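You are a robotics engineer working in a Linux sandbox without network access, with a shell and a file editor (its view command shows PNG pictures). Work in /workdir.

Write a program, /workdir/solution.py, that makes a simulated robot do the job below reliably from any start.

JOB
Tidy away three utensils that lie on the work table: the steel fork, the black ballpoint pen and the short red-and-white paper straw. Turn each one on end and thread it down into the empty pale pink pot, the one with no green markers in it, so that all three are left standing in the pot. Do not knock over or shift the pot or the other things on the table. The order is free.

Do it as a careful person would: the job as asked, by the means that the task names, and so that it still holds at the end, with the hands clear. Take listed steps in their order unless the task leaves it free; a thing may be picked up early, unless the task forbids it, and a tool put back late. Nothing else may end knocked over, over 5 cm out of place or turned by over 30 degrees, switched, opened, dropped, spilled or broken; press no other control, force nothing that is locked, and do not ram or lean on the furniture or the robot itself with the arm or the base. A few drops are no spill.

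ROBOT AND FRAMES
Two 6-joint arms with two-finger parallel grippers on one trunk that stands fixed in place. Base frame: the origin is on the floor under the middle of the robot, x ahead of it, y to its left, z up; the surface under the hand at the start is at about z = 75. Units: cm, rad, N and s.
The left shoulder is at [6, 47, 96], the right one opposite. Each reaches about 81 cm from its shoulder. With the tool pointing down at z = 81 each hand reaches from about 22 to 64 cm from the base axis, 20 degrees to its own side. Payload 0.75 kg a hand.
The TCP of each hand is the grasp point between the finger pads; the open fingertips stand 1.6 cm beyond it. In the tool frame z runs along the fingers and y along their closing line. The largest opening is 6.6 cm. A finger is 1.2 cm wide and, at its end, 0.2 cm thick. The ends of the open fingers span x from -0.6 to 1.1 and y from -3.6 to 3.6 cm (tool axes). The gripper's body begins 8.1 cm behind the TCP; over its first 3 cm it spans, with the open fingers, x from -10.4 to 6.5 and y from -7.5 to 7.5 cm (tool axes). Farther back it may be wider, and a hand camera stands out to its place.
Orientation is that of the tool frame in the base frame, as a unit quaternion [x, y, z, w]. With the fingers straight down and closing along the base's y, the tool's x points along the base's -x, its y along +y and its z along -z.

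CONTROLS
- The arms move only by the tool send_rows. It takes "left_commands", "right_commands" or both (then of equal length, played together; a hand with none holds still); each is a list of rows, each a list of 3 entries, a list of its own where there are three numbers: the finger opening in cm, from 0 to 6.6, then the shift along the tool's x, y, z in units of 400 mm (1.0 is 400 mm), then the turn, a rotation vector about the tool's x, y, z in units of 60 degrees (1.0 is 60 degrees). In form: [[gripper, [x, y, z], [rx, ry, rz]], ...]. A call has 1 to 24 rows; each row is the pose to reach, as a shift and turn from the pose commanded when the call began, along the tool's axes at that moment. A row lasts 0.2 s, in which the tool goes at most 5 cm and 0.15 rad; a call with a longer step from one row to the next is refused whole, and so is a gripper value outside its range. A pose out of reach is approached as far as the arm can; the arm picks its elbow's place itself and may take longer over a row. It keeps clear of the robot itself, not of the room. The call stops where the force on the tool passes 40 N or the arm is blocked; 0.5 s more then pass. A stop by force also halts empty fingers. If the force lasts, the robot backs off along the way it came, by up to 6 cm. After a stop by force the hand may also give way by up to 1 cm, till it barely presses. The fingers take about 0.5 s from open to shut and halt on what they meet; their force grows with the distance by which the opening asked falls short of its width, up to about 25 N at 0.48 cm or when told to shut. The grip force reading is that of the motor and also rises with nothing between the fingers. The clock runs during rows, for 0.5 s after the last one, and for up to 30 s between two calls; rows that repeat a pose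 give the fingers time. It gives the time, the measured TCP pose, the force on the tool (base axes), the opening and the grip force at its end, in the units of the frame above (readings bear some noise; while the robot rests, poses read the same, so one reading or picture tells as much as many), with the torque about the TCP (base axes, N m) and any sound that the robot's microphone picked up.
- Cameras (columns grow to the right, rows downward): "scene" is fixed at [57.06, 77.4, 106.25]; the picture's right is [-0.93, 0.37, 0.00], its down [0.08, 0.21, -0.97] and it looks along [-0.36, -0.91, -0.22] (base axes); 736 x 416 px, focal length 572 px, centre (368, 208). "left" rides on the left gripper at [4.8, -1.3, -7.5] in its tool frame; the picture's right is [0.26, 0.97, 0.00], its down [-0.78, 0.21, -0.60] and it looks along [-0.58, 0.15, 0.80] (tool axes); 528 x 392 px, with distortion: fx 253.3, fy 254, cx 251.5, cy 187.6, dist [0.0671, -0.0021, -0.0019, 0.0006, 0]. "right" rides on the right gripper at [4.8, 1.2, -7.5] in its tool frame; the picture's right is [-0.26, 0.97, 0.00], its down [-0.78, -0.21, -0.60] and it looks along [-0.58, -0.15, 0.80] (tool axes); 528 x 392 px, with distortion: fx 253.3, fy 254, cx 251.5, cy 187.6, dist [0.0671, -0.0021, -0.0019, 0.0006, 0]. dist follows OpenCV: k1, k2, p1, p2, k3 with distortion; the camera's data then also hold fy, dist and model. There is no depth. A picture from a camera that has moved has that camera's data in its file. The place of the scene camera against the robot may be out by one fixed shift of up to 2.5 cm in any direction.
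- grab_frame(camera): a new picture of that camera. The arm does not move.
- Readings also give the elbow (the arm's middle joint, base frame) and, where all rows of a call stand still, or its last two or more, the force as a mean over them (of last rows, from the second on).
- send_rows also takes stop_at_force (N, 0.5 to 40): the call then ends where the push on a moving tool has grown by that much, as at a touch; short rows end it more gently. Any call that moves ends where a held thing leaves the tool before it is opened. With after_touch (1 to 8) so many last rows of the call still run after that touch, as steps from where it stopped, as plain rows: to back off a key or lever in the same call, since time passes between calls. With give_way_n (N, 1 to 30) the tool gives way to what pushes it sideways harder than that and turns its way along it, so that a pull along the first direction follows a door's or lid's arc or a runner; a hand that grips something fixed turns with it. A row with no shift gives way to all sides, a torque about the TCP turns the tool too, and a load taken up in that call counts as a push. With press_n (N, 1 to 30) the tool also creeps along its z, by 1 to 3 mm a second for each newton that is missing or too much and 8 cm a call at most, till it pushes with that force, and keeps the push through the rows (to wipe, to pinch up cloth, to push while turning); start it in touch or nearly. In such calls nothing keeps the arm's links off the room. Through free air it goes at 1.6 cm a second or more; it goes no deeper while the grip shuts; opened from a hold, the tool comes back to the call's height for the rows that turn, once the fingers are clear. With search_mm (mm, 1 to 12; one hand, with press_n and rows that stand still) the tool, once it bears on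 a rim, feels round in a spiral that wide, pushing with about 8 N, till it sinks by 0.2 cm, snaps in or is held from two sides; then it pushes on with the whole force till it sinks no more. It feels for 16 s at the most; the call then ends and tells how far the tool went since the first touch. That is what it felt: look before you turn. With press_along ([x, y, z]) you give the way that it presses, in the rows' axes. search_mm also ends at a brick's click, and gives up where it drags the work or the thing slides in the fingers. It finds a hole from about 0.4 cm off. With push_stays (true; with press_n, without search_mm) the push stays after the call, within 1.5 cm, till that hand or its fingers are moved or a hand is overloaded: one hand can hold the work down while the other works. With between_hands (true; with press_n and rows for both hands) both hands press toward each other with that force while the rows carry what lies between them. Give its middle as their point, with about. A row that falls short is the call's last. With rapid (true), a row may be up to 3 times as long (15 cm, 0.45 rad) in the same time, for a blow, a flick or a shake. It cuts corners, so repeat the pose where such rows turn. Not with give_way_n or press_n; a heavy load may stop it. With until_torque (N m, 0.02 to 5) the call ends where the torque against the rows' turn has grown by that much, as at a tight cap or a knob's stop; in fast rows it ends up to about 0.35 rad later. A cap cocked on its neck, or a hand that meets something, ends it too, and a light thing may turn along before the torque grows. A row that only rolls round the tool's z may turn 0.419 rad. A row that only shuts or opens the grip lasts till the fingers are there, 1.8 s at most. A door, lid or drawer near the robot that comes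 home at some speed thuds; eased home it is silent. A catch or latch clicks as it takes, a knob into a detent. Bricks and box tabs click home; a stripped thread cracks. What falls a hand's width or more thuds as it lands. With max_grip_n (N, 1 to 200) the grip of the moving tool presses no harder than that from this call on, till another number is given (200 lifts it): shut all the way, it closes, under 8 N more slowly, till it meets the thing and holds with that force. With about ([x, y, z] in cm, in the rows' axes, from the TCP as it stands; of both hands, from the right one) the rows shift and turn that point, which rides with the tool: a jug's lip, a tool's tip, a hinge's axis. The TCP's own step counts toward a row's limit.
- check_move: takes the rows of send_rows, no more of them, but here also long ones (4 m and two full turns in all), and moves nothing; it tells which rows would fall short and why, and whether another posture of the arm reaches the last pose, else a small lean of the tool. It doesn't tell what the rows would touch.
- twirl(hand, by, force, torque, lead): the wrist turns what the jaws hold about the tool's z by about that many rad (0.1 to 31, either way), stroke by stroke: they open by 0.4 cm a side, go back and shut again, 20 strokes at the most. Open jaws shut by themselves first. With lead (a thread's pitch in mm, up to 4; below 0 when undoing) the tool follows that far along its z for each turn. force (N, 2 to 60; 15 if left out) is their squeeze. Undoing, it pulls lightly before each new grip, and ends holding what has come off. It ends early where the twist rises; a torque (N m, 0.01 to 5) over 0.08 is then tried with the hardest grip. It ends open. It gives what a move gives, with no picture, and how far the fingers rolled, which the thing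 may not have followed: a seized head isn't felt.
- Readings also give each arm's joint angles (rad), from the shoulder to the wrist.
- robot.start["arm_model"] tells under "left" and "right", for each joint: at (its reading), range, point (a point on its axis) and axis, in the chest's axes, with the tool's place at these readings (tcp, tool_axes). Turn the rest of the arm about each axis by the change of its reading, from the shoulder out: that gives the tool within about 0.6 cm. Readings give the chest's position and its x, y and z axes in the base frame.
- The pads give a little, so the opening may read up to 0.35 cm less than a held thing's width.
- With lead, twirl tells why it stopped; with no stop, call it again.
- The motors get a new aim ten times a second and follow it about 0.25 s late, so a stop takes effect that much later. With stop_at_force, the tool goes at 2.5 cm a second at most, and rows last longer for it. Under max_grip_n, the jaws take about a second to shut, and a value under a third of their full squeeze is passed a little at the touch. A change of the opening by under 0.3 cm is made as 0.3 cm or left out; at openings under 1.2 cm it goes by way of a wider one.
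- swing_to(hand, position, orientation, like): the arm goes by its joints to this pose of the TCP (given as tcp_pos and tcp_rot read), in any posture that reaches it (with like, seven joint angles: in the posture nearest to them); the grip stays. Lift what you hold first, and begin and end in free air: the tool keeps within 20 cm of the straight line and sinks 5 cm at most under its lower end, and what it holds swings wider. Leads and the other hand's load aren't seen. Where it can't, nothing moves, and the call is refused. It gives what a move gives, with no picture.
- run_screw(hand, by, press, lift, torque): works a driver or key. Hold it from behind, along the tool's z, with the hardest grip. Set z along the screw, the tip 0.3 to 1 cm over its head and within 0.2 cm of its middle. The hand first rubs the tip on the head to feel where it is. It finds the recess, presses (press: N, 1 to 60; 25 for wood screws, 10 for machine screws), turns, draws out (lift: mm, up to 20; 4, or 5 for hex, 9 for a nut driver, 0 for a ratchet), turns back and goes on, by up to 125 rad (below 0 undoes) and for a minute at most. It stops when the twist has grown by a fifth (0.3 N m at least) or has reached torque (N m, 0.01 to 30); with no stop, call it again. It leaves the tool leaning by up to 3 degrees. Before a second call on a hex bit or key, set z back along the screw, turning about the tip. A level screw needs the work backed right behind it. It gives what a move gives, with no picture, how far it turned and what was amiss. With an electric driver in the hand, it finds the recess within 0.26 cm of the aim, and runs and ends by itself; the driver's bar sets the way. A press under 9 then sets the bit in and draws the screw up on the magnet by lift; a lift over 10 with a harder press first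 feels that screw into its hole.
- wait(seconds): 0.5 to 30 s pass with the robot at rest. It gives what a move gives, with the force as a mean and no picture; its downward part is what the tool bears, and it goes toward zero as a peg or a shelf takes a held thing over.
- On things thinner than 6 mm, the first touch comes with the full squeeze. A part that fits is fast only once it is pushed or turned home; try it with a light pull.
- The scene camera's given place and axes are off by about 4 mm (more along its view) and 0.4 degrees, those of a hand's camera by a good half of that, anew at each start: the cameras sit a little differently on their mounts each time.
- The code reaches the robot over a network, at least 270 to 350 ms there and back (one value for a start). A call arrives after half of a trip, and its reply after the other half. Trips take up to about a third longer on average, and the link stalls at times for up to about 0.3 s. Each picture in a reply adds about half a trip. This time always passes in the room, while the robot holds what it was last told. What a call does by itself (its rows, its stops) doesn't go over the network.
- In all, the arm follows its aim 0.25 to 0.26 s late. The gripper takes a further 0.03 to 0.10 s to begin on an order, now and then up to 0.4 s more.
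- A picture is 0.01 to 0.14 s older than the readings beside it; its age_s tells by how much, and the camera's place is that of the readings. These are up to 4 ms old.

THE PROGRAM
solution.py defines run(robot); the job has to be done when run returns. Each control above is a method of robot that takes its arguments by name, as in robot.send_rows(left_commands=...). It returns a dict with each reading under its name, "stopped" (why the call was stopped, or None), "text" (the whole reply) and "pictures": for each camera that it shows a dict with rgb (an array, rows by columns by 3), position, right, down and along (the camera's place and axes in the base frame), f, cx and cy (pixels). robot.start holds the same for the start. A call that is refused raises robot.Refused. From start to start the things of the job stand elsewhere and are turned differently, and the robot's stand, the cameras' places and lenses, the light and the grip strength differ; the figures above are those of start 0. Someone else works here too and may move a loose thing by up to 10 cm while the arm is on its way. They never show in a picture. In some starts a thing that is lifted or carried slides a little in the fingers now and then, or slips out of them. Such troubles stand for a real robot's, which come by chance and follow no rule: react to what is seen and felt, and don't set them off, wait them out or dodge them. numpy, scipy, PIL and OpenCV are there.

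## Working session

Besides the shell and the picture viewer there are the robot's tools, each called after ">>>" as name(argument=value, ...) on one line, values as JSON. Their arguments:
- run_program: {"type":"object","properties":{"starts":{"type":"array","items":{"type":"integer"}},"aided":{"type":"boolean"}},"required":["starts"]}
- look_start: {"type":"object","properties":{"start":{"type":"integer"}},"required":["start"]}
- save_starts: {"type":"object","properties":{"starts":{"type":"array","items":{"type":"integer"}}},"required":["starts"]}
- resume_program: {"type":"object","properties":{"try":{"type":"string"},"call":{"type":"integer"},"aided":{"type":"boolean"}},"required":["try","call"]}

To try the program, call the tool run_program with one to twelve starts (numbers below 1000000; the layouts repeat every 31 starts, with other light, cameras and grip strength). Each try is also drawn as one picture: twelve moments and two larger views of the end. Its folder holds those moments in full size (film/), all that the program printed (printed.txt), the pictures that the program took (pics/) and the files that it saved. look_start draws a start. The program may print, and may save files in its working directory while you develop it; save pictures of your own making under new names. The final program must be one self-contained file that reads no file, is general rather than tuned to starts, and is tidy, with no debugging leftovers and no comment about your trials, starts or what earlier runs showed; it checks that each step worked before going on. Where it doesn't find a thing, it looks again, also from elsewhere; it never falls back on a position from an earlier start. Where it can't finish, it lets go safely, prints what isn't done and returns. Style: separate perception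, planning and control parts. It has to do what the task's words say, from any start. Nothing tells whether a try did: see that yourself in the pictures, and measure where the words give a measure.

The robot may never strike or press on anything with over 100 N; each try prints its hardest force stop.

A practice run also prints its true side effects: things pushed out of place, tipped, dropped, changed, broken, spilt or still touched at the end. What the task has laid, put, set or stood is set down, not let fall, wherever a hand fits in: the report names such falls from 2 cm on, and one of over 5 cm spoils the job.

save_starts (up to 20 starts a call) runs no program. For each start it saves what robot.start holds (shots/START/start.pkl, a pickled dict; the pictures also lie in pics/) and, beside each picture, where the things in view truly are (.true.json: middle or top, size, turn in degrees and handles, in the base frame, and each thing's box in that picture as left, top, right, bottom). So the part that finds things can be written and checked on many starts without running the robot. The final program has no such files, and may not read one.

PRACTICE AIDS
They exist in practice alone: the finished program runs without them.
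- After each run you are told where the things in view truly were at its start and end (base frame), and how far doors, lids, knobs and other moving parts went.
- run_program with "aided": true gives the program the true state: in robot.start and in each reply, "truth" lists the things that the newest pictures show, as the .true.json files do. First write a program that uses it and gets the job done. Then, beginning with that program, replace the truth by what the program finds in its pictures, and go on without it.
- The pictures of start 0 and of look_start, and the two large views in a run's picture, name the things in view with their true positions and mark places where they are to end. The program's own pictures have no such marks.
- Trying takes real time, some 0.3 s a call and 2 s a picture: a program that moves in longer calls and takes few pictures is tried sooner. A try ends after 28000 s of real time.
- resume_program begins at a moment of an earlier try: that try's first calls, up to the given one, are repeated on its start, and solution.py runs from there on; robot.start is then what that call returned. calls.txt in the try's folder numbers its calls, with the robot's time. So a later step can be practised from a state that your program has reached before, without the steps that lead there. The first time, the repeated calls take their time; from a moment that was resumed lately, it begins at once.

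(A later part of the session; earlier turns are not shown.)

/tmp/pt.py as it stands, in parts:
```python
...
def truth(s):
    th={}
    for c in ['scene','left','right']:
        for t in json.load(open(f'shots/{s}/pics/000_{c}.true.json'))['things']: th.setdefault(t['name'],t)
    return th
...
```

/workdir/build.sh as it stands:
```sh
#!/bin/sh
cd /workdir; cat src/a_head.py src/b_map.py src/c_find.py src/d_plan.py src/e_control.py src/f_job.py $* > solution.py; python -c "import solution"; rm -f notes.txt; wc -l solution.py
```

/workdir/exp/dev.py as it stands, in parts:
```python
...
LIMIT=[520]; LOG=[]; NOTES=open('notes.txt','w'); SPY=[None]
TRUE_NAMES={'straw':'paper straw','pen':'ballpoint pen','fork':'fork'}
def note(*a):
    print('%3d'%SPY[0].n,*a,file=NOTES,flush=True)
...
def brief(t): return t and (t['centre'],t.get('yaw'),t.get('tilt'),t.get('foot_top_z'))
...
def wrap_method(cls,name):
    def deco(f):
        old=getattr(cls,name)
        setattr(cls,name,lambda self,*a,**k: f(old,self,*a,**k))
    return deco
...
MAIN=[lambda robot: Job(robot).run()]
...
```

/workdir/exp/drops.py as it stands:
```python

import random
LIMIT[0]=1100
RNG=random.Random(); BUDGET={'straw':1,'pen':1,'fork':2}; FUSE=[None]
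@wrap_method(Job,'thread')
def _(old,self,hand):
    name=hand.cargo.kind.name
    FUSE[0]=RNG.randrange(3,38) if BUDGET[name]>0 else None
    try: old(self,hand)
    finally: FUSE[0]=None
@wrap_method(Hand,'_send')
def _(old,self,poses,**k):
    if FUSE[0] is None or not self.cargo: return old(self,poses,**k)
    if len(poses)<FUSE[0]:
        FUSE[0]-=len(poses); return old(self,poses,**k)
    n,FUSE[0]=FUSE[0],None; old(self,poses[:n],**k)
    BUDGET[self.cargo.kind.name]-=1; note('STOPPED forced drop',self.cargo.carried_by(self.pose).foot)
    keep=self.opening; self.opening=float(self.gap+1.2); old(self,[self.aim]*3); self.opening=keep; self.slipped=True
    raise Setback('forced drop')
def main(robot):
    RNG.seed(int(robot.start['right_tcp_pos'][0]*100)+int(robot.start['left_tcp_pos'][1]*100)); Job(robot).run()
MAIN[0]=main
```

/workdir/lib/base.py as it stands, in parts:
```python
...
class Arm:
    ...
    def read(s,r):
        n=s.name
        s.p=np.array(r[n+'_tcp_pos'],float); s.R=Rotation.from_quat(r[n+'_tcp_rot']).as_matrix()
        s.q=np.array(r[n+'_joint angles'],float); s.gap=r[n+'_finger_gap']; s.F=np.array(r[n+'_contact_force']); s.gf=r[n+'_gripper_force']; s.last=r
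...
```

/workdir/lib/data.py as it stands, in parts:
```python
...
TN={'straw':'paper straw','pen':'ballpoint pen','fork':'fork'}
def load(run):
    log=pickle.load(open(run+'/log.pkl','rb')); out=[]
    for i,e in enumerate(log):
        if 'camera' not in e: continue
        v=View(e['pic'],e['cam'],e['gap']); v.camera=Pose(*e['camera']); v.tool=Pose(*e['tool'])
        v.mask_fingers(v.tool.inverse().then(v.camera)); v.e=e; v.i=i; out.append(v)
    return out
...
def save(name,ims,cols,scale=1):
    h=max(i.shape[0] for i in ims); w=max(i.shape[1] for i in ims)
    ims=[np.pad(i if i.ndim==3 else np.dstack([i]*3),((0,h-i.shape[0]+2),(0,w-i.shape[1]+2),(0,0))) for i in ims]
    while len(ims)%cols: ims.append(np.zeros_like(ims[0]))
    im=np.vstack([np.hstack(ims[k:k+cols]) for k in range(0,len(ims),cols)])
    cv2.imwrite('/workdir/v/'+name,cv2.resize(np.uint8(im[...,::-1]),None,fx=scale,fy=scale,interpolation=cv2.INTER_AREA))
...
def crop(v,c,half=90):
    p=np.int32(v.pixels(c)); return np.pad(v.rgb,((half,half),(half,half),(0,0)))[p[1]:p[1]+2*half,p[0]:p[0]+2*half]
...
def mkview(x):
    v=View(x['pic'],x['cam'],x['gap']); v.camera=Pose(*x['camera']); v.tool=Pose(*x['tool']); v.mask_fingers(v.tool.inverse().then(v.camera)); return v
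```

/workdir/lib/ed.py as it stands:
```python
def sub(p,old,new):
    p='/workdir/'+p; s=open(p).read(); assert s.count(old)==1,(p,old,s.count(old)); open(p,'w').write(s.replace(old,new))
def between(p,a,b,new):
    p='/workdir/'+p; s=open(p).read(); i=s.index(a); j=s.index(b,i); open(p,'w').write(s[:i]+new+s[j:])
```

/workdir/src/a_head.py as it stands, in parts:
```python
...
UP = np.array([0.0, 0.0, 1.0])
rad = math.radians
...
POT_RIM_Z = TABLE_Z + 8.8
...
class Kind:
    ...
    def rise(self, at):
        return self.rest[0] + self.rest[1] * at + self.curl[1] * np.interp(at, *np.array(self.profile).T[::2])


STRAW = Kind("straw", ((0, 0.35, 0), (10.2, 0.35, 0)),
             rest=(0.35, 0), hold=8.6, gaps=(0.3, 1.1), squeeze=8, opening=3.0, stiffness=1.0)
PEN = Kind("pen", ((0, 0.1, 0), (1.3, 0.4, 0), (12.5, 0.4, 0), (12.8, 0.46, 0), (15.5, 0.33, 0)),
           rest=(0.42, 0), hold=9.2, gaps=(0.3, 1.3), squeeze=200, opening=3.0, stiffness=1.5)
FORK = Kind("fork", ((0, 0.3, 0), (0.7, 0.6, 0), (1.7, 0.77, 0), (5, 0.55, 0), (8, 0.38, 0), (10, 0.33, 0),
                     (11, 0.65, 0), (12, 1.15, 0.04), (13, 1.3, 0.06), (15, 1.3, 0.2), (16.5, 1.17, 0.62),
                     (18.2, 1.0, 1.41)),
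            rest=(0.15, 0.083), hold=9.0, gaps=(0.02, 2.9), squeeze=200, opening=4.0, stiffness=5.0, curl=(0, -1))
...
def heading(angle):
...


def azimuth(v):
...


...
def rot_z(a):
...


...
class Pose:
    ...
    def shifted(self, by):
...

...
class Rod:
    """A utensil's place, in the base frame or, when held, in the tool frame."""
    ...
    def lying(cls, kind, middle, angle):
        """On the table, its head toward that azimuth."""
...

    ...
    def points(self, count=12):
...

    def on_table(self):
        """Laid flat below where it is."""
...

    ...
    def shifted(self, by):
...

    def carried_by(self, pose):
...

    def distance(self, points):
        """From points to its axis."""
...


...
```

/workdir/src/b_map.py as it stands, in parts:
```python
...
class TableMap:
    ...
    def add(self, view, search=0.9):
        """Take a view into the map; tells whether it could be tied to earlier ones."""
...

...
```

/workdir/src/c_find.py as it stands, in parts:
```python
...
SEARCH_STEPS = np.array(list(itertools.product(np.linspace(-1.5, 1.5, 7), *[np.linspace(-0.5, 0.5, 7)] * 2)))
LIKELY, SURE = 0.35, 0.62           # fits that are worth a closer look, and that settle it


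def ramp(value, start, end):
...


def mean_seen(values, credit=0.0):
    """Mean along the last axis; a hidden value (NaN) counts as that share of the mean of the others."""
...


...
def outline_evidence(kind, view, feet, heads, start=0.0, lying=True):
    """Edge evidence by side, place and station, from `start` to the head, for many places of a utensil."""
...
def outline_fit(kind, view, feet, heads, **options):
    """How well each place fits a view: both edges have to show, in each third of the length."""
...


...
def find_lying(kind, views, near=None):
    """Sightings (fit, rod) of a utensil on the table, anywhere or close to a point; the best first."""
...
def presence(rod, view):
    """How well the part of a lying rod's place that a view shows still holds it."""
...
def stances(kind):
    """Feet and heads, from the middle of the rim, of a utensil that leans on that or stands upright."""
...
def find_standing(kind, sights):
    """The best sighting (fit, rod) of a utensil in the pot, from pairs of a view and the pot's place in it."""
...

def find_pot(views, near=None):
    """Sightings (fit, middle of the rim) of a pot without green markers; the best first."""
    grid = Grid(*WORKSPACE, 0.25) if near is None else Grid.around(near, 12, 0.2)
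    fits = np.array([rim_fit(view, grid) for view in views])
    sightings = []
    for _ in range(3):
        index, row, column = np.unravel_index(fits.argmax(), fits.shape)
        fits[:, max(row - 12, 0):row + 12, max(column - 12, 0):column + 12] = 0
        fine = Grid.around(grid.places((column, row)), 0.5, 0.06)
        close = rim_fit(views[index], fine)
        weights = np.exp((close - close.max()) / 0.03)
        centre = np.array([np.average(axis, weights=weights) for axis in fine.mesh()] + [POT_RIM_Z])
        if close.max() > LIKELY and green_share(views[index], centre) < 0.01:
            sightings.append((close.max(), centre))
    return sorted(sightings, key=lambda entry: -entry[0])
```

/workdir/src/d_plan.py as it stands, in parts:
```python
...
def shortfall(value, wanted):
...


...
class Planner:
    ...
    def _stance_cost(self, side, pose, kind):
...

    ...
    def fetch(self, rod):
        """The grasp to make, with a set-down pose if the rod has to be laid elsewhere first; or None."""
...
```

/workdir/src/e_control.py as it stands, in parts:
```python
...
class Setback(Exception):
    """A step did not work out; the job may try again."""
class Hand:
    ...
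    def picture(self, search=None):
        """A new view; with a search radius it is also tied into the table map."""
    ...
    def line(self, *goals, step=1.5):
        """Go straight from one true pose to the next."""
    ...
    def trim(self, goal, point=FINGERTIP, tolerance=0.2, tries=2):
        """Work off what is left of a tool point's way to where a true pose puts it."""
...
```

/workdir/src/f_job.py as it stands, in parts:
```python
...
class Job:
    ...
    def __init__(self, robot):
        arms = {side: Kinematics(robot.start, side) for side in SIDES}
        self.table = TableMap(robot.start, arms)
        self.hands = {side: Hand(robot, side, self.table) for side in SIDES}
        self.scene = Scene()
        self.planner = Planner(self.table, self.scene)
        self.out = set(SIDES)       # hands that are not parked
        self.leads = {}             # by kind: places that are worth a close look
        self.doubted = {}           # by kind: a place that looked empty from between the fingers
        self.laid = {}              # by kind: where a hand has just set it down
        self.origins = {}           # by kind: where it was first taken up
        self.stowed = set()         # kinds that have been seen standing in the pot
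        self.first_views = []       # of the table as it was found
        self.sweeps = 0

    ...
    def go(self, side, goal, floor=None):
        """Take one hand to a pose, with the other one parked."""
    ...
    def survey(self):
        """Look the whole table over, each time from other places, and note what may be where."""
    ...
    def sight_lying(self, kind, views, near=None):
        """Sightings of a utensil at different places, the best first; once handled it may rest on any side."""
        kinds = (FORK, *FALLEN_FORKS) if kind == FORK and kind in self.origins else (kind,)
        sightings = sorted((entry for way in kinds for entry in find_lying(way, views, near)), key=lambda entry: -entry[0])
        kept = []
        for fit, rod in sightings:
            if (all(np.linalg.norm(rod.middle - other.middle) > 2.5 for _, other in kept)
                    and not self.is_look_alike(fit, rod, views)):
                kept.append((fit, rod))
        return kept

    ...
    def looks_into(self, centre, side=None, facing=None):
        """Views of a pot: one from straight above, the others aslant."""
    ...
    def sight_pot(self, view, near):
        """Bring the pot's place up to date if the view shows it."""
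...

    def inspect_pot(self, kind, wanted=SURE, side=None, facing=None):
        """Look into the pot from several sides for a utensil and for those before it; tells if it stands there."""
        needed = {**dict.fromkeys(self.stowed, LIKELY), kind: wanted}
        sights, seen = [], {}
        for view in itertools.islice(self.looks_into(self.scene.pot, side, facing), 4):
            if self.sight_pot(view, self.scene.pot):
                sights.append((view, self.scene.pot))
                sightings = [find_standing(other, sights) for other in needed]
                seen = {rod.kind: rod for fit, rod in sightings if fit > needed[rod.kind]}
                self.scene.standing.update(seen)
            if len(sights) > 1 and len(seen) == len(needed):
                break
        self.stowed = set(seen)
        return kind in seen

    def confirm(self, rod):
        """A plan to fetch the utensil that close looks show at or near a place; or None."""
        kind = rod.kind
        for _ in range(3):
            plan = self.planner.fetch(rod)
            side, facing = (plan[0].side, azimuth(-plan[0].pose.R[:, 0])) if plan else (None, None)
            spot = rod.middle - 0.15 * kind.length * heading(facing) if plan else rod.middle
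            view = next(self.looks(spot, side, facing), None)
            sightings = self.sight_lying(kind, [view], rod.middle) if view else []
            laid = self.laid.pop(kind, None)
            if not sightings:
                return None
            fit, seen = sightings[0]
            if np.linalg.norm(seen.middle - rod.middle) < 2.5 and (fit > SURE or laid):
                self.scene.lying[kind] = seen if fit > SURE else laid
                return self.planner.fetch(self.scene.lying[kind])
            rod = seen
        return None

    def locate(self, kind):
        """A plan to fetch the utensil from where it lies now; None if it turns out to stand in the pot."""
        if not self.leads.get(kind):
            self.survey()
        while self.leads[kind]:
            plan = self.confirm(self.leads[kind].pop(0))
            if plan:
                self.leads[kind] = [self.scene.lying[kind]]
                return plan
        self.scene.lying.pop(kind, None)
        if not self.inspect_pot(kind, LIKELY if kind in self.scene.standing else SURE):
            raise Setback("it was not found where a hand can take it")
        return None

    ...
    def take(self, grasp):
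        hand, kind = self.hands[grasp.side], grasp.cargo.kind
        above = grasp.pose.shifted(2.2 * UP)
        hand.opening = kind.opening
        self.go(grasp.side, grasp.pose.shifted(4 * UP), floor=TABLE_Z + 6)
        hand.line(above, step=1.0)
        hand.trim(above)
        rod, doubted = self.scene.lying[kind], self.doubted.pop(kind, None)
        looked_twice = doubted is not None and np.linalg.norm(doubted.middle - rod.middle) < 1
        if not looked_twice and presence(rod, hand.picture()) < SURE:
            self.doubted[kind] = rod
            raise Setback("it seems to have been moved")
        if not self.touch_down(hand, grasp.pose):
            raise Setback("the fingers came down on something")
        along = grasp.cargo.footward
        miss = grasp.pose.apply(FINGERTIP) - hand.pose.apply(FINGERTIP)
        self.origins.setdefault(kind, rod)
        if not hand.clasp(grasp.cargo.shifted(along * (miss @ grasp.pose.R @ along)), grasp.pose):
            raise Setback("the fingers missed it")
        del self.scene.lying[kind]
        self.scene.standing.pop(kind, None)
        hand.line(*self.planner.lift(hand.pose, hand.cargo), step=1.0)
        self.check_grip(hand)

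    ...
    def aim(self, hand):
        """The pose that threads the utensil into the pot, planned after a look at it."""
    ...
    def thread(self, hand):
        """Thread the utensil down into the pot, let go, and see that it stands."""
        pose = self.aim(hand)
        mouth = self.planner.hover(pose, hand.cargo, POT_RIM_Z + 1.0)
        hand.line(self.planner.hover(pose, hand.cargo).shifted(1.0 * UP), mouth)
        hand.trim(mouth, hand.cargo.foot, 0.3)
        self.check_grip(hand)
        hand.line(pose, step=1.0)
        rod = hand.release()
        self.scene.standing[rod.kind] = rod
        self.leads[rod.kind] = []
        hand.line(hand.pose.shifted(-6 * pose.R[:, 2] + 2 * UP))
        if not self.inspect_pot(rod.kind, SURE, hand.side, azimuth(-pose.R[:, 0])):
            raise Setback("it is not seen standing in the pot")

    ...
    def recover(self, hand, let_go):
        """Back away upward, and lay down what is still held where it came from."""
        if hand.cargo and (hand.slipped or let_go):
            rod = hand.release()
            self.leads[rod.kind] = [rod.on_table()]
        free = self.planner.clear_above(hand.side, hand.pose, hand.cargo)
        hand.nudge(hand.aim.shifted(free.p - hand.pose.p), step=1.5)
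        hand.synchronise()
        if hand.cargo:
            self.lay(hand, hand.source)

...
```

```bash
cd /workdir && ls runs | tail -30; du -sh runs; df -h /workdir | tail -1; tail -40 runs/023_*start94/notes.txt; cat > /tmp/a.py <<'E'
exec(open('/workdir/lib/data.py').read())
run=glob.glob('/workdir/runs/023_*start94')[0]
vs=[v for v in load(run) if v.e.get('tag')=='inspect']
print([v.e['n'] for v in vs])
save('a.png',[crop(v,np.array(v.e['truth']['pen pot']['centre'])+[0,0,6],130) for v in vs],4)
E
python /tmp/a.py
```

```text
018_start86
018_start87
018_start88
018_start89
018_start90
018_start91
018_start92
019_start63
019_start71
019_start73
019_start75
019_start77
019_start81
020_start63
020_start71
020_start75
020_start81
021_start63
021_start67
021_start68
021_start69
021_start71
021_start73
022_start69
023_start93
023_start94
023_start95
023_start97
023_start98
023_start99
4.3G	runs
/dev/vda        252G  6.2G   75G   8% /
193    carry gap 0.82 true-pred(tool) [-0.06  0.06  0.49] tilt 2 pred 4 foot z 77.8 pred 78.3
195    carry gap 0.82 true-pred(tool) [0.59 0.11 0.46] tilt 60 pred 64 foot z 90.8 pred 91.0
195   pot [0.89 0.46 0.43] [33.59 10.35] [34.0, 10.4, 79.4]
195   insert turn 15 lean 40
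196 STOPPED forced drop [33.81 11.05 87.16]
198    carry gap 2.01 true-pred(tool) [-7.67  0.45 10.29] tilt 123 pred 80 foot z 75.0 pred 86.9
203   lying fork [0.54 0.52 0.49] [35.36  2.56] [36.2, 11.3, 83.0]
203   lying up [0.58 0.54 0.52] [35.59  2.64] [36.2, 11.3, 83.0]
203   lying edge [0.7  0.58 0.56] [33.33  9.18] [36.2, 11.3, 83.0]
203   lying edge [0.65 0.63 0.54] [36.14  3.29] [36.2, 11.3, 83.0]
206   lying fork [0.64 0.64 0.59] [40.26  9.48] [36.2, 11.3, 83.0]
206   lying up [0.71 0.59 0.53] [40.92  9.67] [36.2, 11.3, 83.0]
206   lying edge [0.7  0.62 0.48] [41.04  9.85] [36.2, 11.3, 83.0]
206   lying edge [0.69 0.63 0.63] [44.32 15.82] [36.2, 11.3, 83.0]
209   lying fork [0.6  0.59 0.58] [39.64  8.5 ] [36.2, 11.3, 83.0]
209   lying up [0.63 0.57 0.56] [42.59  8.02] [36.2, 11.3, 83.0]
209   lying edge [0.45 0.45 0.45] [45.6   8.74] [36.2, 11.3, 83.0]
209   lying edge [0.46 0.42 0.42] [38.68  9.  ] [36.2, 11.3, 83.0]
209 grasp fork (0, 1) left lean 20 cost 17.9
212   presence 0.22
216   lying fork [0.64 0.51 0.43] [33.17  8.57] [36.3, 11.0, 83.0]
216   lying up [0.65 0.53 0.43] [33.15  8.8 ] [36.3, 11.0, 83.0]
216   lying edge [0.53 0.51 0.48] [33.77  7.88] [36.3, 11.0, 83.0]
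216   lying edge [0.61 0.56 0.55] [31.83 14.86] [36.3, 11.0, 83.0]
218   lying fork [0.56 0.49 0.46] [36.28  2.03] [36.3, 11.0, 83.0]
218   lying up [0.59 0.55 0.51] [36.79  1.23] [36.3, 11.0, 83.0]
218   lying edge [0.62 0.49 0.49] [36.96  1.92] [36.3, 11.0, 83.0]
218   lying edge [0.67 0.51 0.49] [37.26  1.99] [36.3, 11.0, 83.0]
222   lying fork [0.39 0.36] [32.45 10.19] [36.3, 11.0, 83.0]
222   lying up [0.37 0.36 0.35] [32.44 11.25] [36.3, 11.0, 83.0]
222   lying edge [0.5  0.46 0.45] [33.28 12.26] [36.3, 11.0, 83.0]
222   lying edge [0.49 0.45 0.44] [36.66 15.25] [36.3, 11.0, 83.0]
226   pot [0.84] [33.7  10.37] [34.0, 10.4, 79.4]
226   standing straw 1.02 [35.19  9.01 80.63] ([35.6, 9.0, 80.8], -48.0, 79, [75.7, 85.8])
226   standing pen 1.00 [33.38  7.81 83.01] ([33.0, 9.2, 84.2], 112.0, 30, [83.6, 84.8])
226   standing fork 0.31 [33.18  7.48 84.1 ] ([36.3, 11.0, 83.0], -165.0, 123, [75.0, 91.1])
228   pot [0.9  0.39 0.36] [33.68 10.33] [34.0, 10.4, 79.4]
228   standing straw 1.07 [35.16  8.98 80.63] ([35.6, 9.0, 80.8], -48.0, 79, [75.7, 85.8])
228   standing pen 1.00 [33.74  8.38 82.3 ] ([33.0, 9.2, 84.2], 112.0, 30, [83.6, 84.8])
228   standing fork 0.72 [36.23 10.67 83.36] ([36.3, 11.0, 83.0], -165.0, 123, [75.0, 91.1])
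[69, 71, 107, 109, 226, 228]
```

View /workdir/v/a.png

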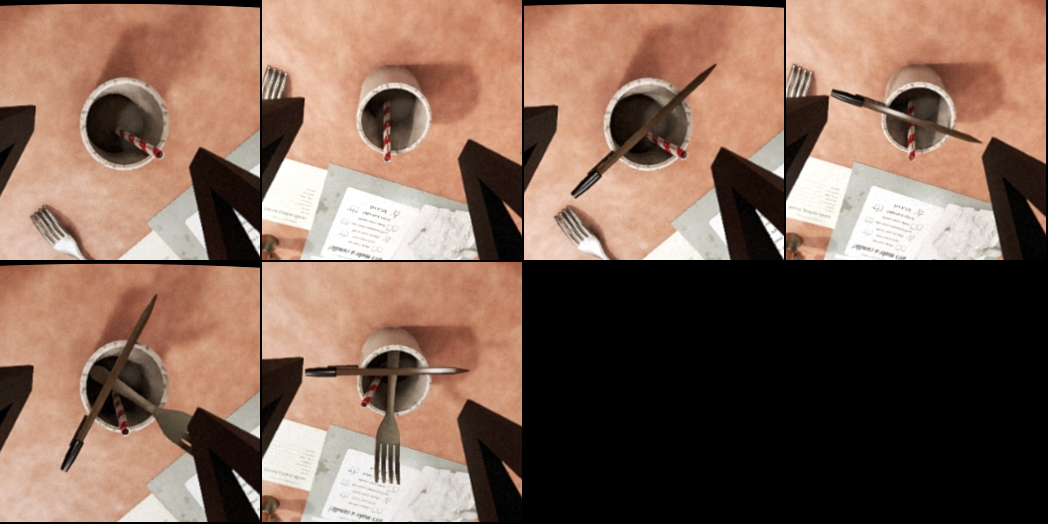

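```bash
cd /workdir && cat > /tmp/b.py <<'E'
exec(open('/workdir/lib/data.py').read())
groups=[]
for run in sorted(glob.glob('/workdir/runs/01[4-9]_*')+glob.glob('/workdir/runs/02*_*')):
    if not os.path.exists(run+'/log.pkl'): continue
    log=pickle.load(open(run+'/log.pkl','rb')); cur=[]
    for e in log+[{}]:
        if e.get('tag')=='inspect' and 'camera' in e and (not cur or e['n']-cur[-1]['n']<7):
            cur.append(e); continue
        if len(cur)>1 and cur[-1]['truth']: groups.append((os.path.basename(run),cur))
        cur=[e] if e.get('tag')=='inspect' and 'camera' in e else []
out=[]
for run,cur in groups:
    t=cur[-1]['truth']; pot=np.array(t['pen pot']['centre'],float); pot[2]=POT_RIM_Z
    es=[]
    for e in cur:
        v=mkview(e); f=find_pot([v],pot)
        if f and f[0][0]>SURE: es.append(dict(pic=e['pic'],cam=e['cam'],gap=e['gap'],camera=e['camera'],tool=e['tool'],pot=f[0][1],n=e['n']))
    out.append((run,es,{k:t.get(n) for k,n in TN.items()},pot))
pickle.dump(out,open('/workdir/keep/groups.pkl','wb')); print(len(out))
E
time python /tmp/b.py; ls -la keep
```

```text
114
total 624920
drwxr-xr-x  4 agent agent      4096 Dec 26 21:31 .
drwxr-xr-x 11 agent agent      4096 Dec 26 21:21 ..
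-rw-r--r--  1 agent agent  78343536 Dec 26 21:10 edge_surveys.pkl
-rw-r--r--  1 agent agent 184127334 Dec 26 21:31 groups.pkl
-rw-r--r--  1 agent agent  84988052 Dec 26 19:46 inspect.pkl
-rw-r--r--  1 agent agent     23931 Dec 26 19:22 notes_011_start62.txt
-rw-r--r--  1 agent agent     70448 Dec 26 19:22 notes_011_start63.txt
-rw-r--r--  1 agent agent     24164 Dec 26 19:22 notes_011_start64.txt
-rw-r--r--  1 agent agent     46965 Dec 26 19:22 notes_011_start65.txt
-rw-r--r--  1 agent agent     31481 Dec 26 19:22 notes_011_start66.txt
-rw-r--r--  1 agent agent     36118 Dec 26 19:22 notes_011_start67.txt
-rw-r--r--  1 agent agent     25820 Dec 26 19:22 notes_011_start68.txt
-rw-r--r--  1 agent agent     33640 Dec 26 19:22 notes_011_start69.txt
-rw-r--r--  1 agent agent     62421 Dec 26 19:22 notes_011_start70.txt
-rw-r--r--  1 agent agent     69356 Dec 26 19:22 notes_011_start71.txt
-rw-r--r--  1 agent agent    100482 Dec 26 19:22 notes_011_start72.txt
-rw-r--r--  1 agent agent     66837 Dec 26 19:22 notes_011_start73.txt
-rw-r--r--  1 agent agent 291823326 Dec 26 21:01 postures.pkl
drwxr-xr-x  2 agent agent      4096 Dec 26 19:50 v1
drwxr-xr-x  2 agent agent      4096 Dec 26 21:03 v2
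real	0m12.124s
user	0m8.546s
sys	0m2.468s
```

```bash
cd /workdir && cat > /tmp/c.py <<'E'
exec(open('/workdir/lib/data.py').read())
G=pickle.load(open('/workdir/keep/groups.pkl','rb'))
def joint(kind,sights):
    feet, heads = stances(kind)
    start = 3.0 if kind is STRAW else 10.0
    fits, weights = [], []
    for view, pot in sights:
        rays = pot + heads - view.camera.p
        broadside = np.linalg.norm(np.cross(heads - feet, rays), axis=1) / np.linalg.norm(rays, axis=1) / kind.length
        weights.append(ramp(broadside, 0.1, 0.35))
        fits.append(weights[-1] * outline_fit(kind, view, pot + feet, pot + heads, start=start, lying=False))
    j=np.sum(fits, axis=0) / np.maximum(np.sum(weights, axis=0), 1)
    return np.max(fits), j.max()
def bridges(kind):
    rods=[]
    for a in np.radians(np.arange(0,360,3)):
        for lat in np.arange(-3,3.1,0.25):
            half=kind.length/2
            for al in np.arange(-3,3.1,1.0):
                m=heading(a)*al+heading(a+math.pi/2)*lat+UP*kind.rise(0)
                rods.append((m-heading(a)*half,m+heading(a)*half))
    r=np.array(rods); return r[:,0],r[:,1]
B={k:bridges(k) for k in (STRAW,PEN,FORK)}
def across(kind,sights):
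    feet,heads=B[kind]
    return np.min([outline_fit(kind,v,pot+feet,pot+heads) for v,pot in sights],axis=0).max()
res=[]
for run,es,T,pot in G:
    if len(es)<2: continue
    sights=[(mkview(e),e['pot']) for e in es]
    for k in (STRAW,PEN,FORK):
        t=T[k.name]
        if t is None: continue
        d=np.linalg.norm(np.array(t['centre'])[:2]-pot[:2]); z=t['foot_top_z']
        state='in' if d<5 and z[1]>82 and z[0]<78 else 'across' if d<5 and z[0]>82 else 'out'
        m,j=joint(k,sights[:2]); a=across(k,sights[:2]) if state!='out' and k is not STRAW else 0
        res.append((k.name,state,m,j,a,run,es[-1]['n'],d,len(es)))
pickle.dump(res,open('/tmp/res.pkl','wb'))
for k in ('straw','pen','fork'):
    for s in ('in','across','out'):
        r=np.array([x[2:5] for x in res if x[0]==k and x[1]==s])
        if len(r): print(k,s,len(r),'max',np.percentile(r[:,0],[0,5,50,95,100]),'joint',np.percentile(r[:,1],[0,5,50,95,100]),'across',np.percentile(r[:,2],[0,5,50,95,100]))
E
time python /tmp/c.py
```

```text
straw in 92 max [0.33 0.77 1.06 1.23 1.26] joint [0.36 0.63 0.93 1.16 1.22] across [0. 0. 0. 0. 0.]
straw out 22 max [0.02 0.03 0.09 0.2  0.24] joint [0.02 0.03 0.08 0.14 0.18] across [0. 0. 0. 0. 0.]
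pen in 63 max [0.35 0.61 1.   1.   1.  ] joint [0.33 0.56 0.95 1.   1.  ] across [0.18 0.21 0.29 0.45 0.51]
pen across 2 max [1. 1. 1. 1. 1.] joint [0.54 0.55 0.59 0.63 0.64] across [0.49 0.49 0.49 0.5  0.5 ]
pen out 49 max [0.16 0.27 0.4  0.62 0.67] joint [0.11 0.17 0.28 0.37 0.43] across [0. 0. 0. 0. 0.]
fork in 39 max [0.51 0.57 0.77 0.89 0.9 ] joint [0.29 0.47 0.61 0.71 0.84] across [0.32 0.34 0.41 0.52 0.57]
fork out 75 max [0.18 0.3  0.52 0.61 0.62] joint [0.15 0.22 0.31 0.35 0.47] across [0. 0. 0. 0. 0.]
real	3m20.799s
user	3m1.288s
sys	0m18.484s
```

```bash
cd /workdir && cat > /tmp/ed1.py <<'E'
exec(open('/workdir/lib/ed.py').read())
between('src/c_find.py','def find_standing(kind, sights):','# ---- the pot ----','''def find_standing(kind, sights):
    """The best sighting (fit, rod) of a utensil in the pot that two sights agree on.

    A sight is a view with the pot's place in it.
    """
    feet, heads = stances(kind)
    start = 3.0 if kind is STRAW else 10.0
    votes = []
    for view, pot in sights:
        rays = pot + heads - view.camera.p
        broadside = np.linalg.norm(np.cross(heads - feet, rays), axis=1) / np.linalg.norm(rays, axis=1) / kind.length
        fits = outline_fit(kind, view, pot + feet, pot + heads, start=start, lying=False)
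        votes.append(ramp(broadside, 0.1, 0.35) * np.array([fits, np.ones_like(fits)]))
    fits = np.max([total / np.maximum(weight, 1) for total, weight in map(sum, itertools.combinations(votes, 2))], axis=0)
    return fits.max(), Rod(kind, feet[fits.argmax()], heads[fits.argmax()]).shifted(sights[-1][1])


def find_bridging(kind, sights):
    """The best sighting (fit, rod) of a utensil that lies across the pot's rim, by its two free ends."""
    angles, ahead, aside = (values.reshape(-1, 1) for values in np.meshgrid(
        np.radians(np.arange(0, 360, 3)), np.arange(-2, 2.1), np.arange(-3, 3.1, 0.25)))
    axes = np.hstack([np.cos(angles), np.sin(angles), 0 * angles])
    feet = (ahead - kind.length / 2) * axes + aside * np.cross(UP, axes) + kind.rise(0) * UP
    heads = feet + kind.length * axes
    ends = []
    for view, pot in sights:
        edges = outline_evidence(kind, view, pot + feet, pot + heads).min(axis=0)
        ends.append([mean_seen(edges[:, :7], 0.85), mean_seen(edges[:, -7:], 0.85)])
    fits = np.mean(ends, axis=0).min(axis=0)
    return fits.max(), Rod(kind, feet[fits.argmax()], heads[fits.argmax()]).shifted(sights[-1][1])


''')
E
cat lib/ed.py; python /tmp/ed1.py; grep -n "the pot ----" src/c_find.py; cat > /tmp/c.py <<'E'
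exec(open('/workdir/lib/data.py').read())
G=pickle.load(open('/workdir/keep/groups.pkl','rb'))
res=[]
for run,es,T,pot in G[int(sys.argv[1])::2]:
    if len(es)<2: continue
    sights=[(mkview(e),e['pot']) for e in es]
    for k in (STRAW,PEN,FORK):
        t=T[k.name]
        if t is None: continue
        d=np.linalg.norm(np.array(t['centre'])[:2]-pot[:2]); z=t['foot_top_z']
        state='in' if d<5 and z[1]>82 and z[0]<78 else 'across' if d<5 and z[0]>82 else 'out'
        j=find_standing(k,sights)[0]; a,rod=find_bridging(k,sights)
        if state=='across': print(run,a,rod.middle,math.degrees(azimuth(rod.footward)),t)
        res.append((k.name,state,j,a,run,es[-1]['n'],d,len(es)))
pickle.dump(res,open('/tmp/res%s.pkl'%sys.argv[1],'wb'))
E
cat > /tmp/d.py <<'E'
import pickle,numpy as np
np.set_printoptions(precision=2,suppress=True)
res=sum((pickle.load(open('/tmp/res%d.pkl'%i,'rb')) for i in (0,1)),[])
for k in ('straw','pen','fork'):
    for s in ('in','across','out'):
        r=np.array([x[2:4] for x in res if x[0]==k and x[1]==s])
        if len(r): print(k,s,len(r),'joint',np.percentile(r[:,0],[0,5,50,95,100]),'across',np.percentile(r[:,1],[0,5,50,95,100]))
print([(x[0],round(x[2],2),x[4:6],x[7]) for x in res if x[1]=='in' and x[2]<0.5])
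E
export OMP_NUM_THREADS=1; time (python /tmp/c.py 0 & python /tmp/c.py 1; wait); python /tmp/d.py
```

```text
def sub(p,old,new):
    p='/workdir/'+p; s=open(p).read(); assert s.count(old)==1,(p,old,s.count(old)); open(p,'w').write(s.replace(old,new))
def between(p,a,b,new):
    p='/workdir/'+p; s=open(p).read(); i=s.index(a); j=s.index(b,i); open(p,'w').write(s[:i]+new+s[j:])
248:# ---- the pot ----
023_start94 0.7615751028060913 [32.63  8.86 84.22] 111.00000000000003 {'name': 'ballpoint pen', 'centre': [33.0, 9.2, 84.2], 'size': [15.5, 0.8, 0.9], 'yaw': 112.0, 'tilt': 30, 'foot_top_z': [83.6, 84.8]}
023_start94 0.7153785353899001 [33.47  9.37 84.22] 93.0 {'name': 'ballpoint pen', 'centre': [34.0, 9.6, 84.2], 'size': [15.5, 0.8, 0.9], 'yaw': 93.0, 'tilt': 30, 'foot_top_z': [83.6, 84.8]}
straw in 92 joint [0.5  0.66 0.96 1.16 1.22] across [0.   0.   0.   0.08 0.2 ]
straw out 22 joint [0.03 0.03 0.09 0.14 0.18] across [0.   0.   0.   0.   0.01]
pen in 63 joint [0.42 0.56 0.96 1.   1.  ] across [0.01 0.02 0.07 0.19 0.26]
pen across 2 joint [0.54 0.55 0.59 0.63 0.64] across [0.72 0.72 0.74 0.76 0.76]
pen out 49 joint [0.11 0.22 0.3  0.45 0.47] across [0.01 0.02 0.03 0.08 0.11]
fork in 39 joint [0.39 0.47 0.64 0.86 0.89] across [0.01 0.02 0.08 0.22 0.38]
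fork out 75 joint [0.15 0.22 0.31 0.36 0.47] across [0.01 0.02 0.05 0.13 0.19]
[('fork', np.float64(0.5), ('015_start79', 297), 2), ('fork', np.float64(0.47), ('023_start94', 228), 2), ('pen', np.float64(0.42), ('014_start69', 126), 4), ('fork', np.float64(0.47), ('015_start82', 137), 2), ('fork', np.float64(0.39), ('023_start95', 195), 4)]
real	3m35.936s
user	6m5.735s
sys	0m49.794s
```

```bash
cd /workdir && cat > /tmp/ed2.py <<'E'
exec(open('/workdir/lib/ed.py').read())
sub('src/c_find.py','''LIKELY, SURE = 0.35, 0.62           # fits that are worth a closer look, and that settle it
''','''LIKELY, SURE = 0.35, 0.62           # fits that are worth a closer look, and that settle it
AGREED = 0.5                        # a fit that settles it when two views share it
''')
sub('src/c_find.py','''    fits = np.max([total / np.maximum(weight, 1) for total, weight in map(sum, itertools.combinations(votes, 2))], axis=0)
''','''    pairs = [first + second for first, second in itertools.combinations(votes, 2)]
    fits = np.max([total / np.maximum(weight, 1) for total, weight in pairs], axis=0)
''')
between('src/f_job.py','    def inspect_pot(','    def confirm(','''    def inspect_pot(self, kind, wanted=AGREED, side=None, facing=None):
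        """Look into the pot from several sides and note who stands there: that utensil and those before it."""
        needed = {**dict.fromkeys(self.stowed, LIKELY), kind: wanted}
        sights = []
        for view in itertools.islice(self.looks_into(self.scene.pot, side, facing), 4):
            if self.sight_pot(view, self.scene.pot):
                sights.append((view, self.scene.pot))
            if len(sights) > 1:
                sightings = [find_standing(other, sights) for other in needed]
                seen = {rod.kind: rod for fit, rod in sightings if fit > needed[rod.kind]}
                self.scene.standing.update(seen)
                self.stowed = set(seen)
                if len(seen) == len(needed):
                    break
        if len(sights) < 2:
            self.leads = {}
            raise Setback("the pot was not seen from two sides")
        return sights

    def search_pot(self, kind):
        """Look for a utensil that fell at the pot; gives a plan to fetch it if it lies across the rim."""
        fit, rod = find_bridging(kind, self.inspect_pot(kind))
        if fit < AGREED:
            self.fallen_at_pot.discard(kind)
            return None
        self.stowed.discard(kind)
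        self.scene.standing.pop(kind, None)
        self.scene.lying[kind] = rod
        plan = self.planner.fetch(rod)
        if plan is None:
            raise Setback("it lies across the pot's rim, where no hand can take it")
        return plan

''')
sub('src/f_job.py','''        for _ in range(3):
            plan = self.planner.fetch(rod)''','''        for _ in range(4):
            plan = self.planner.fetch(rod)''')
sub('src/f_job.py','''        if not self.leads.get(kind):
            self.survey()
        while''','''        if not self.leads.get(kind):
            self.survey()
        if kind in self.fallen_at_pot:
            plan = self.search_pot(kind)
            if plan or kind in self.stowed:
                return plan
        while''')
sub('src/f_job.py','''        if not self.inspect_pot(kind, LIKELY if kind in self.scene.standing else SURE):
''','''        self.inspect_pot(kind, LIKELY if kind in self.scene.standing else AGREED)
        if kind not in self.stowed:
''')
sub('src/f_job.py','''        if not self.inspect_pot(rod.kind, SURE, hand.side, azimuth(-pose.R[:, 0])):
''','''        self.inspect_pot(rod.kind, AGREED, hand.side, azimuth(-pose.R[:, 0]))
        if rod.kind not in self.stowed:
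''')
sub('src/f_job.py','''        if not looked_twice and presence(rod, hand.picture()) < SURE:''','''        if rod.foot[2] < POT_RIM_Z and not looked_twice and presence(rod, hand.picture()) < SURE:''')
sub('src/f_job.py','''        self.scene.standing.pop(kind, None)
        hand.line(*self.planner.lift''','''        self.scene.standing.pop(kind, None)
        self.fallen_at_pot.discard(kind)
        hand.line(*self.planner.lift''')
sub('src/f_job.py','''            self.leads[rod.kind] = [rod.on_table()]
''','''            self.leads[rod.kind] = [rod.on_table()]
            if np.hypot(*(rod.middle - self.scene.pot)[:2]) < 15:
                self.fallen_at_pot.add(rod.kind)
''')
sub('src/f_job.py','''        self.first_views = []''','''        self.fallen_at_pot = set()  # kinds that left the fingers close to the pot
        self.first_views = []''')
sub('src/f_job.py','''        sightings = sorted((entry for way in kinds for entry in find_lying(way, views, near)), key=lambda entry: -entry[0])
        kept = []
        for fit, rod in sightings:
''','''        sightings = [entry for way in kinds for entry in find_lying(way, views, near)]
        kept = []
        for fit, rod in sorted(sightings, key=lambda entry: -entry[0]):
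''')
sub('exp/dev.py','''def find_pot(views''','''_fb=find_bridging
def find_bridging(kind,sights):
    f=_fb(kind,sights); note('  standing','bridge','%.2f'%f[0],f[1].middle,brief(SPY[0].truth.get(TRUE_NAMES[kind.name]))); return f
def find_pot(views''')
E
python /tmp/ed2.py; awk 'length>120{print FILENAME": "FNR}' src/*.py; cp exp/drops.py exp/rim.py; cat >> exp/rim.py <<'E'
E
cat > exp/rim.py <<'E'

# experiment: lay the utensil across the rim on purpose, then let the job carry on
LIMIT[0]=900
import random
RNG=random.Random(); BUDGET={'straw':0,'pen':1,'fork':1}
@wrap_method(Job,'thread')
def _(old,self,hand):
    kind=hand.cargo.kind
    if BUDGET[kind.name]<=0: return old(self,hand)
    BUDGET[kind.name]-=1
    self.aim(hand)
    best=None
    for a in range(0,360,15):
        for lat in (-1.6,-0.8,0,0.8,1.6):
            com=kind.length*(0.55 if kind==PEN else 0.55)
            u=heading(rad(a)); foot=self.scene.pot+lat*np.cross(UP,u)+u*(com+RNG.uniform(-0.7,0.7))+(kind.rise(0)+0.25)*UP
            turn=rot_z(rad(a)-azimuth(hand.cargo.carried_by(hand.source).footward)); axes=turn@hand.source.R
            pose=Pose(foot-axes@hand.cargo.foot,axes); rod=hand.cargo.carried_by(pose)
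            gap=min([o.distance(rod.points(30)).min() for o in self.scene.standing.values()]+[9])
            cost=self.planner._stance_cost(hand.side,pose,kind)+10*shortfall(gap,2.0)+RNG.random()
            if not best or cost<best[0]: best=cost,pose
    note('STOPPED lay across',best[0])
    if best[0]==math.inf: return old(self,hand)
    self.go(hand.side,best[1].shifted(8*UP)); hand.line(best[1].shifted(1*UP),step=1.0); hand.trim(best[1].shifted(1*UP)); hand.line(best[1],step=0.5)
    hand.slipped=True
    raise Setback('laid across')
def main(robot):
    RNG.seed(int(robot.start['right_tcp_pos'][0]*100)+int(robot.start['left_tcp_pos'][1]*100)); Job(robot).run()
MAIN[0]=main
E
./build.sh exp/dev.py exp/rim.py
```

```text
1886 solution.py
```

>>> run_program(starts=[100,101,102,104], aided=true)

```text
start 100: the program ran to its end; ended at 376 s after 177 calls; force stops 0; side effects: none; picture: runs/024_start100/film.png
truly, at the start (base frame, cm): fork middle [45.1, -3.5, 75.8], turned 0.0 degrees; pot top [35.6, 18.8, 75.7], turned -18.0 degrees; ballpoint pen middle [22.7, 29.8, 75.4], turned -125.0 degrees; paper straw middle [63.3, 14.9, 75.6], turned 124.0 degrees; used glove middle [54.1, 29.8, 76.4]; pen pot middle [35.6, 18.8, 79.4], turned -18.0 degrees; scent menu middle [57.0, 29.7, 75.1], turned -88.0 degrees; metal sheet middle [58.3, 22.4, 75.0], turned -89.0 degrees; ink pad middle [51.0, 57.5, 75.8], turned -90.0 degrees; scent menu middle [59.0, 17.0, 75.1], turned -91.0 degrees; instruction card middle [58.5, 16.3, 75.2], turned -90.0 degrees; record card middle [54.8, 1.4, 75.1], turned -88.0 degrees; mixing glass middle [74.1, 29.6, 83.2], turned -90.0 degrees; rubber stamp middle [44.5, 68.5, 78.9], turned -90.0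 degrees; putty lump middle [74.5, 47.2, 75.9], turned 16.0 degrees; putty lump middle [73.5, 49.4, 75.8], turned -34.0 degrees
truly, at the end (base frame, cm): fork middle [35.1, 18.0, 83.7], turned 2.0 degrees; pot top [35.6, 18.8, 75.7], turned -17.0 degrees; ballpoint pen middle [35.9, 16.8, 82.4], turned 135.0 degrees; paper straw middle [36.0, 19.5, 80.3], turned 27.0 degrees; rubber stamp middle [44.5, 68.5, 78.9], turned -90.0 degrees; ink pad middle [51.0, 57.5, 75.8], turned -90.0 degrees; dial middle [47.0, 77.5, 79.8], turned to 0.0 degrees (shut 0.0, open 355.0); pen pot middle [35.6, 18.8, 79.4], turned -17.0 degrees; metal sheet middle [57.9, -58.8, 75.1], turned -93.0 degrees; kitchen timer middle [47.0, 77.5, 76.7], turned -90.0 degrees; used glove middle [54.2, 29.7, 76.4]
truly, parts that move: dial turns from 0 (shut) to 355 (open) degrees: 0 at the start, 0 to 0 on the way, 0 at the end; spray button slides from 0 (shut) to 4 (open) mm: -0 at the start, -0 to -0 on the way, -0 at the end
pen: laid across
fork: laid across
All three stand in the pot.

start 101: the program ran to its end; ended at 1451 s after 550 calls; force stops 2, the hardest at 40 N; side effects: none; picture: runs/024_start101/film.png
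truly, at the start (base frame, cm): fork middle [45.1, -13.5, 75.8], turned 0.0 degrees; pot top [24.3, 2.6, 75.7], turned 100.0 degrees; ballpoint pen middle [37.0, 16.1, 75.4], turned 41.0 degrees; paper straw middle [58.7, 4.9, 75.6], turned 48.0 degrees; pen pot middle [24.3, 2.6, 79.4], turned 100.0 degrees; used glove middle [54.1, 19.8, 76.4]; scent menu middle [57.0, 19.7, 75.1], turned -88.0 degrees; metal sheet middle [58.3, 12.4, 75.0], turned -89.0 degrees; instruction card middle [58.5, 6.3, 75.2], turned -90.0 degrees; scent menu middle [59.0, 7.0, 75.1], turned -91.0 degrees; ink pad middle [51.0, 47.5, 75.8], turned -90.0 degrees; record card middle [54.8, -8.6, 75.1], turned -88.0 degrees; mixing glass middle [74.1, 19.6, 83.2], turned -90.0 degrees; scent strip middle [68.2, 4.1, 75.2], turned 95.0 degrees; rubber stamp middle [44.5, 58.5, 78.9], turned -90.0 degrees
truly, at the end (base frame, cm): fork middle [25.9, 1.9, 83.7], turned 30.0 degrees; pot top [24.3, 2.6, 75.7], turned 100.0 degrees; ballpoint pen middle [25.8, 3.5, 82.3], turned 17.0 degrees; paper straw middle [25.5, 1.8, 80.5], turned 158.0 degrees; rubber stamp middle [44.5, 58.5, 78.9], turned -90.0 degrees; ink pad middle [51.0, 47.5, 75.8], turned -90.0 degrees; kitchen timer middle [47.0, 67.5, 76.7], turned -90.0 degrees; gift card middle [56.0, 59.5, 75.0], turned -86.0 degrees
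truly, parts that move: dial turns from 0 (shut) to 355 (open) degrees: 0 at the start, 0 to 0 on the way, 0 at the end; kitchen scale tare button slides from 0 (shut) to 2 (open) mm: -0 at the start, -0 to -0 on the way, -0 at the end; spray button slides from 0 (shut) to 4 (open) mm: -0 at the start, -0 to -0 on the way, -0 at the end
pen: laid across
fork: laid across
fork: the left arm was stopped: stopped in row 19 (left hand): the force on the tool passed its limit at 40 N (the readings are from after the stop); the commanded pose is now the measured one
fork: the left arm was stopped: stopped in row 4 (left hand): the force on the tool passed its limit at 40 N (the readings are from after the stop); the commanded pose is now the measured one
fork: it was not found where a hand can take it
fork: it was not found where a hand can take it
fork: it was not found where a hand can take it
fork: it was not found where a hand can take it
fork: it was not found where a hand can take it
fork: it was not found where a hand can take it
fork: it was not found where a hand can take it
Not seen standing in the pot: fork.

start 102: the program ran to its end; ended at 389 s after 194 calls; force stops 0; side effects: none; picture: runs/024_start102/film.png
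truly, at the start (base frame, cm): fork middle [45.1, -8.5, 75.8], turned 0.0 degrees; pot top [28.7, 3.3, 75.7], turned 96.0 degrees; ballpoint pen middle [38.1, 20.0, 75.4], turned -154.0 degrees; paper straw middle [62.3, 12.1, 75.6], turned -46.0 degrees; pen pot middle [28.7, 3.3, 79.4], turned 96.0 degrees; record card middle [54.8, -3.6, 75.1], turned -88.0 degrees; used glove middle [54.1, 24.8, 76.4]; scent menu middle [57.0, 24.7, 75.1], turned -88.0 degrees; metal sheet middle [58.3, 17.4, 75.0], turned -89.0 degrees; instruction card middle [58.5, 11.3, 75.2], turned -90.0 degrees; jigger middle [67.3, -5.2, 79.3], turned -90.0 degrees; scent menu middle [59.0, 12.0, 75.1], turned -91.0 degrees; spray button middle [67.5, -29.4, 85.4], slid to -0.0 (shut 0.0, open 0.4); spray head middle [67.5, -29.4, 80.1], turned -50.0 degrees; spray bottle middle [67.5, -29.4, 79.0], turned -50.0 degrees; wipe sachet middle [70.9, -13.3, 75.1], turned 172.0 degrees
truly, at the end (base frame, cm): fork middle [31.0, 3.5, 83.4], turned -149.0 degrees; pot top [28.7, 3.3, 75.7], turned 96.0 degrees; ballpoint pen middle [30.2, 4.0, 82.3], turned 19.0 degrees; paper straw middle [31.1, 3.1, 80.8], turned 155.0 degrees; ink pad middle [51.0, 52.5, 75.8], turned -90.0 degrees
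truly, parts that move: spray button slides from 0 (shut) to 4 (open) mm: -0 at the start, -0 to -0 on the way, -0 at the end; dial turns from 0 (shut) to 355 (open) degrees: 0 at the start, 0 to 0 on the way, 0 at the end
pen: laid across
fork: the right arm was stopped: stopped in row 4 (right hand): the held thing left the tool; the commanded pose is now the measured one
All three stand in the pot.

start 104: the program ran to its end; ended at 325 s after 161 calls; force stops 0; side effects: none; picture: runs/024_start104/film.png
truly, at the start (base frame, cm): fork middle [50.1, -3.5, 75.8], turned 0.0 degrees; pot top [34.4, 9.5, 75.7], turned 172.0 degrees; ballpoint pen middle [38.5, 26.3, 75.4], turned 160.0 degrees; paper straw middle [58.8, 17.7, 75.6], turned -84.0 degrees; pen pot middle [34.4, 9.5, 79.4], turned 172.0 degrees; used glove middle [59.1, 29.8, 76.4]; record card middle [59.8, 1.4, 75.1], turned -88.0 degrees; scent menu middle [62.0, 29.7, 75.1], turned -88.0 degrees; metal sheet middle [63.3, 22.4, 75.0], turned -89.0 degrees; ink pad middle [56.0, 57.5, 75.8], turned -90.0 degrees; instruction card middle [63.5, 16.3, 75.2], turned -90.0 degrees; scent menu middle [64.0, 17.0, 75.1], turned -91.0 degrees; jigger middle [72.3, -0.2, 79.3], turned -90.0 degrees; rubber stamp middle [49.5, 68.5, 78.9], turned -90.0 degrees
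truly, at the end (base frame, cm): fork middle [33.8, 12.1, 83.0], turned -89.0 degrees; pot top [34.4, 9.5, 75.7], turned 172.0 degrees; ballpoint pen middle [36.1, 10.4, 82.4], turned -9.0 degrees; paper straw middle [35.9, 11.2, 80.8], turned -122.0 degrees; rubber stamp middle [49.5, 68.5, 78.9], turned -90.0 degrees; ink pad middle [56.0, 57.5, 75.8], turned -90.0 degrees
truly, parts that move: spray button slides from 0 (shut) to 4 (open) mm: -0 at the start, -0 to -0 on the way, -0 at the end; dial turns from 0 (shut) to 355 (open) degrees: 0 at the start, 0 to 0 on the way, 0 at the end
pen: laid across
All three stand in the pot.
```

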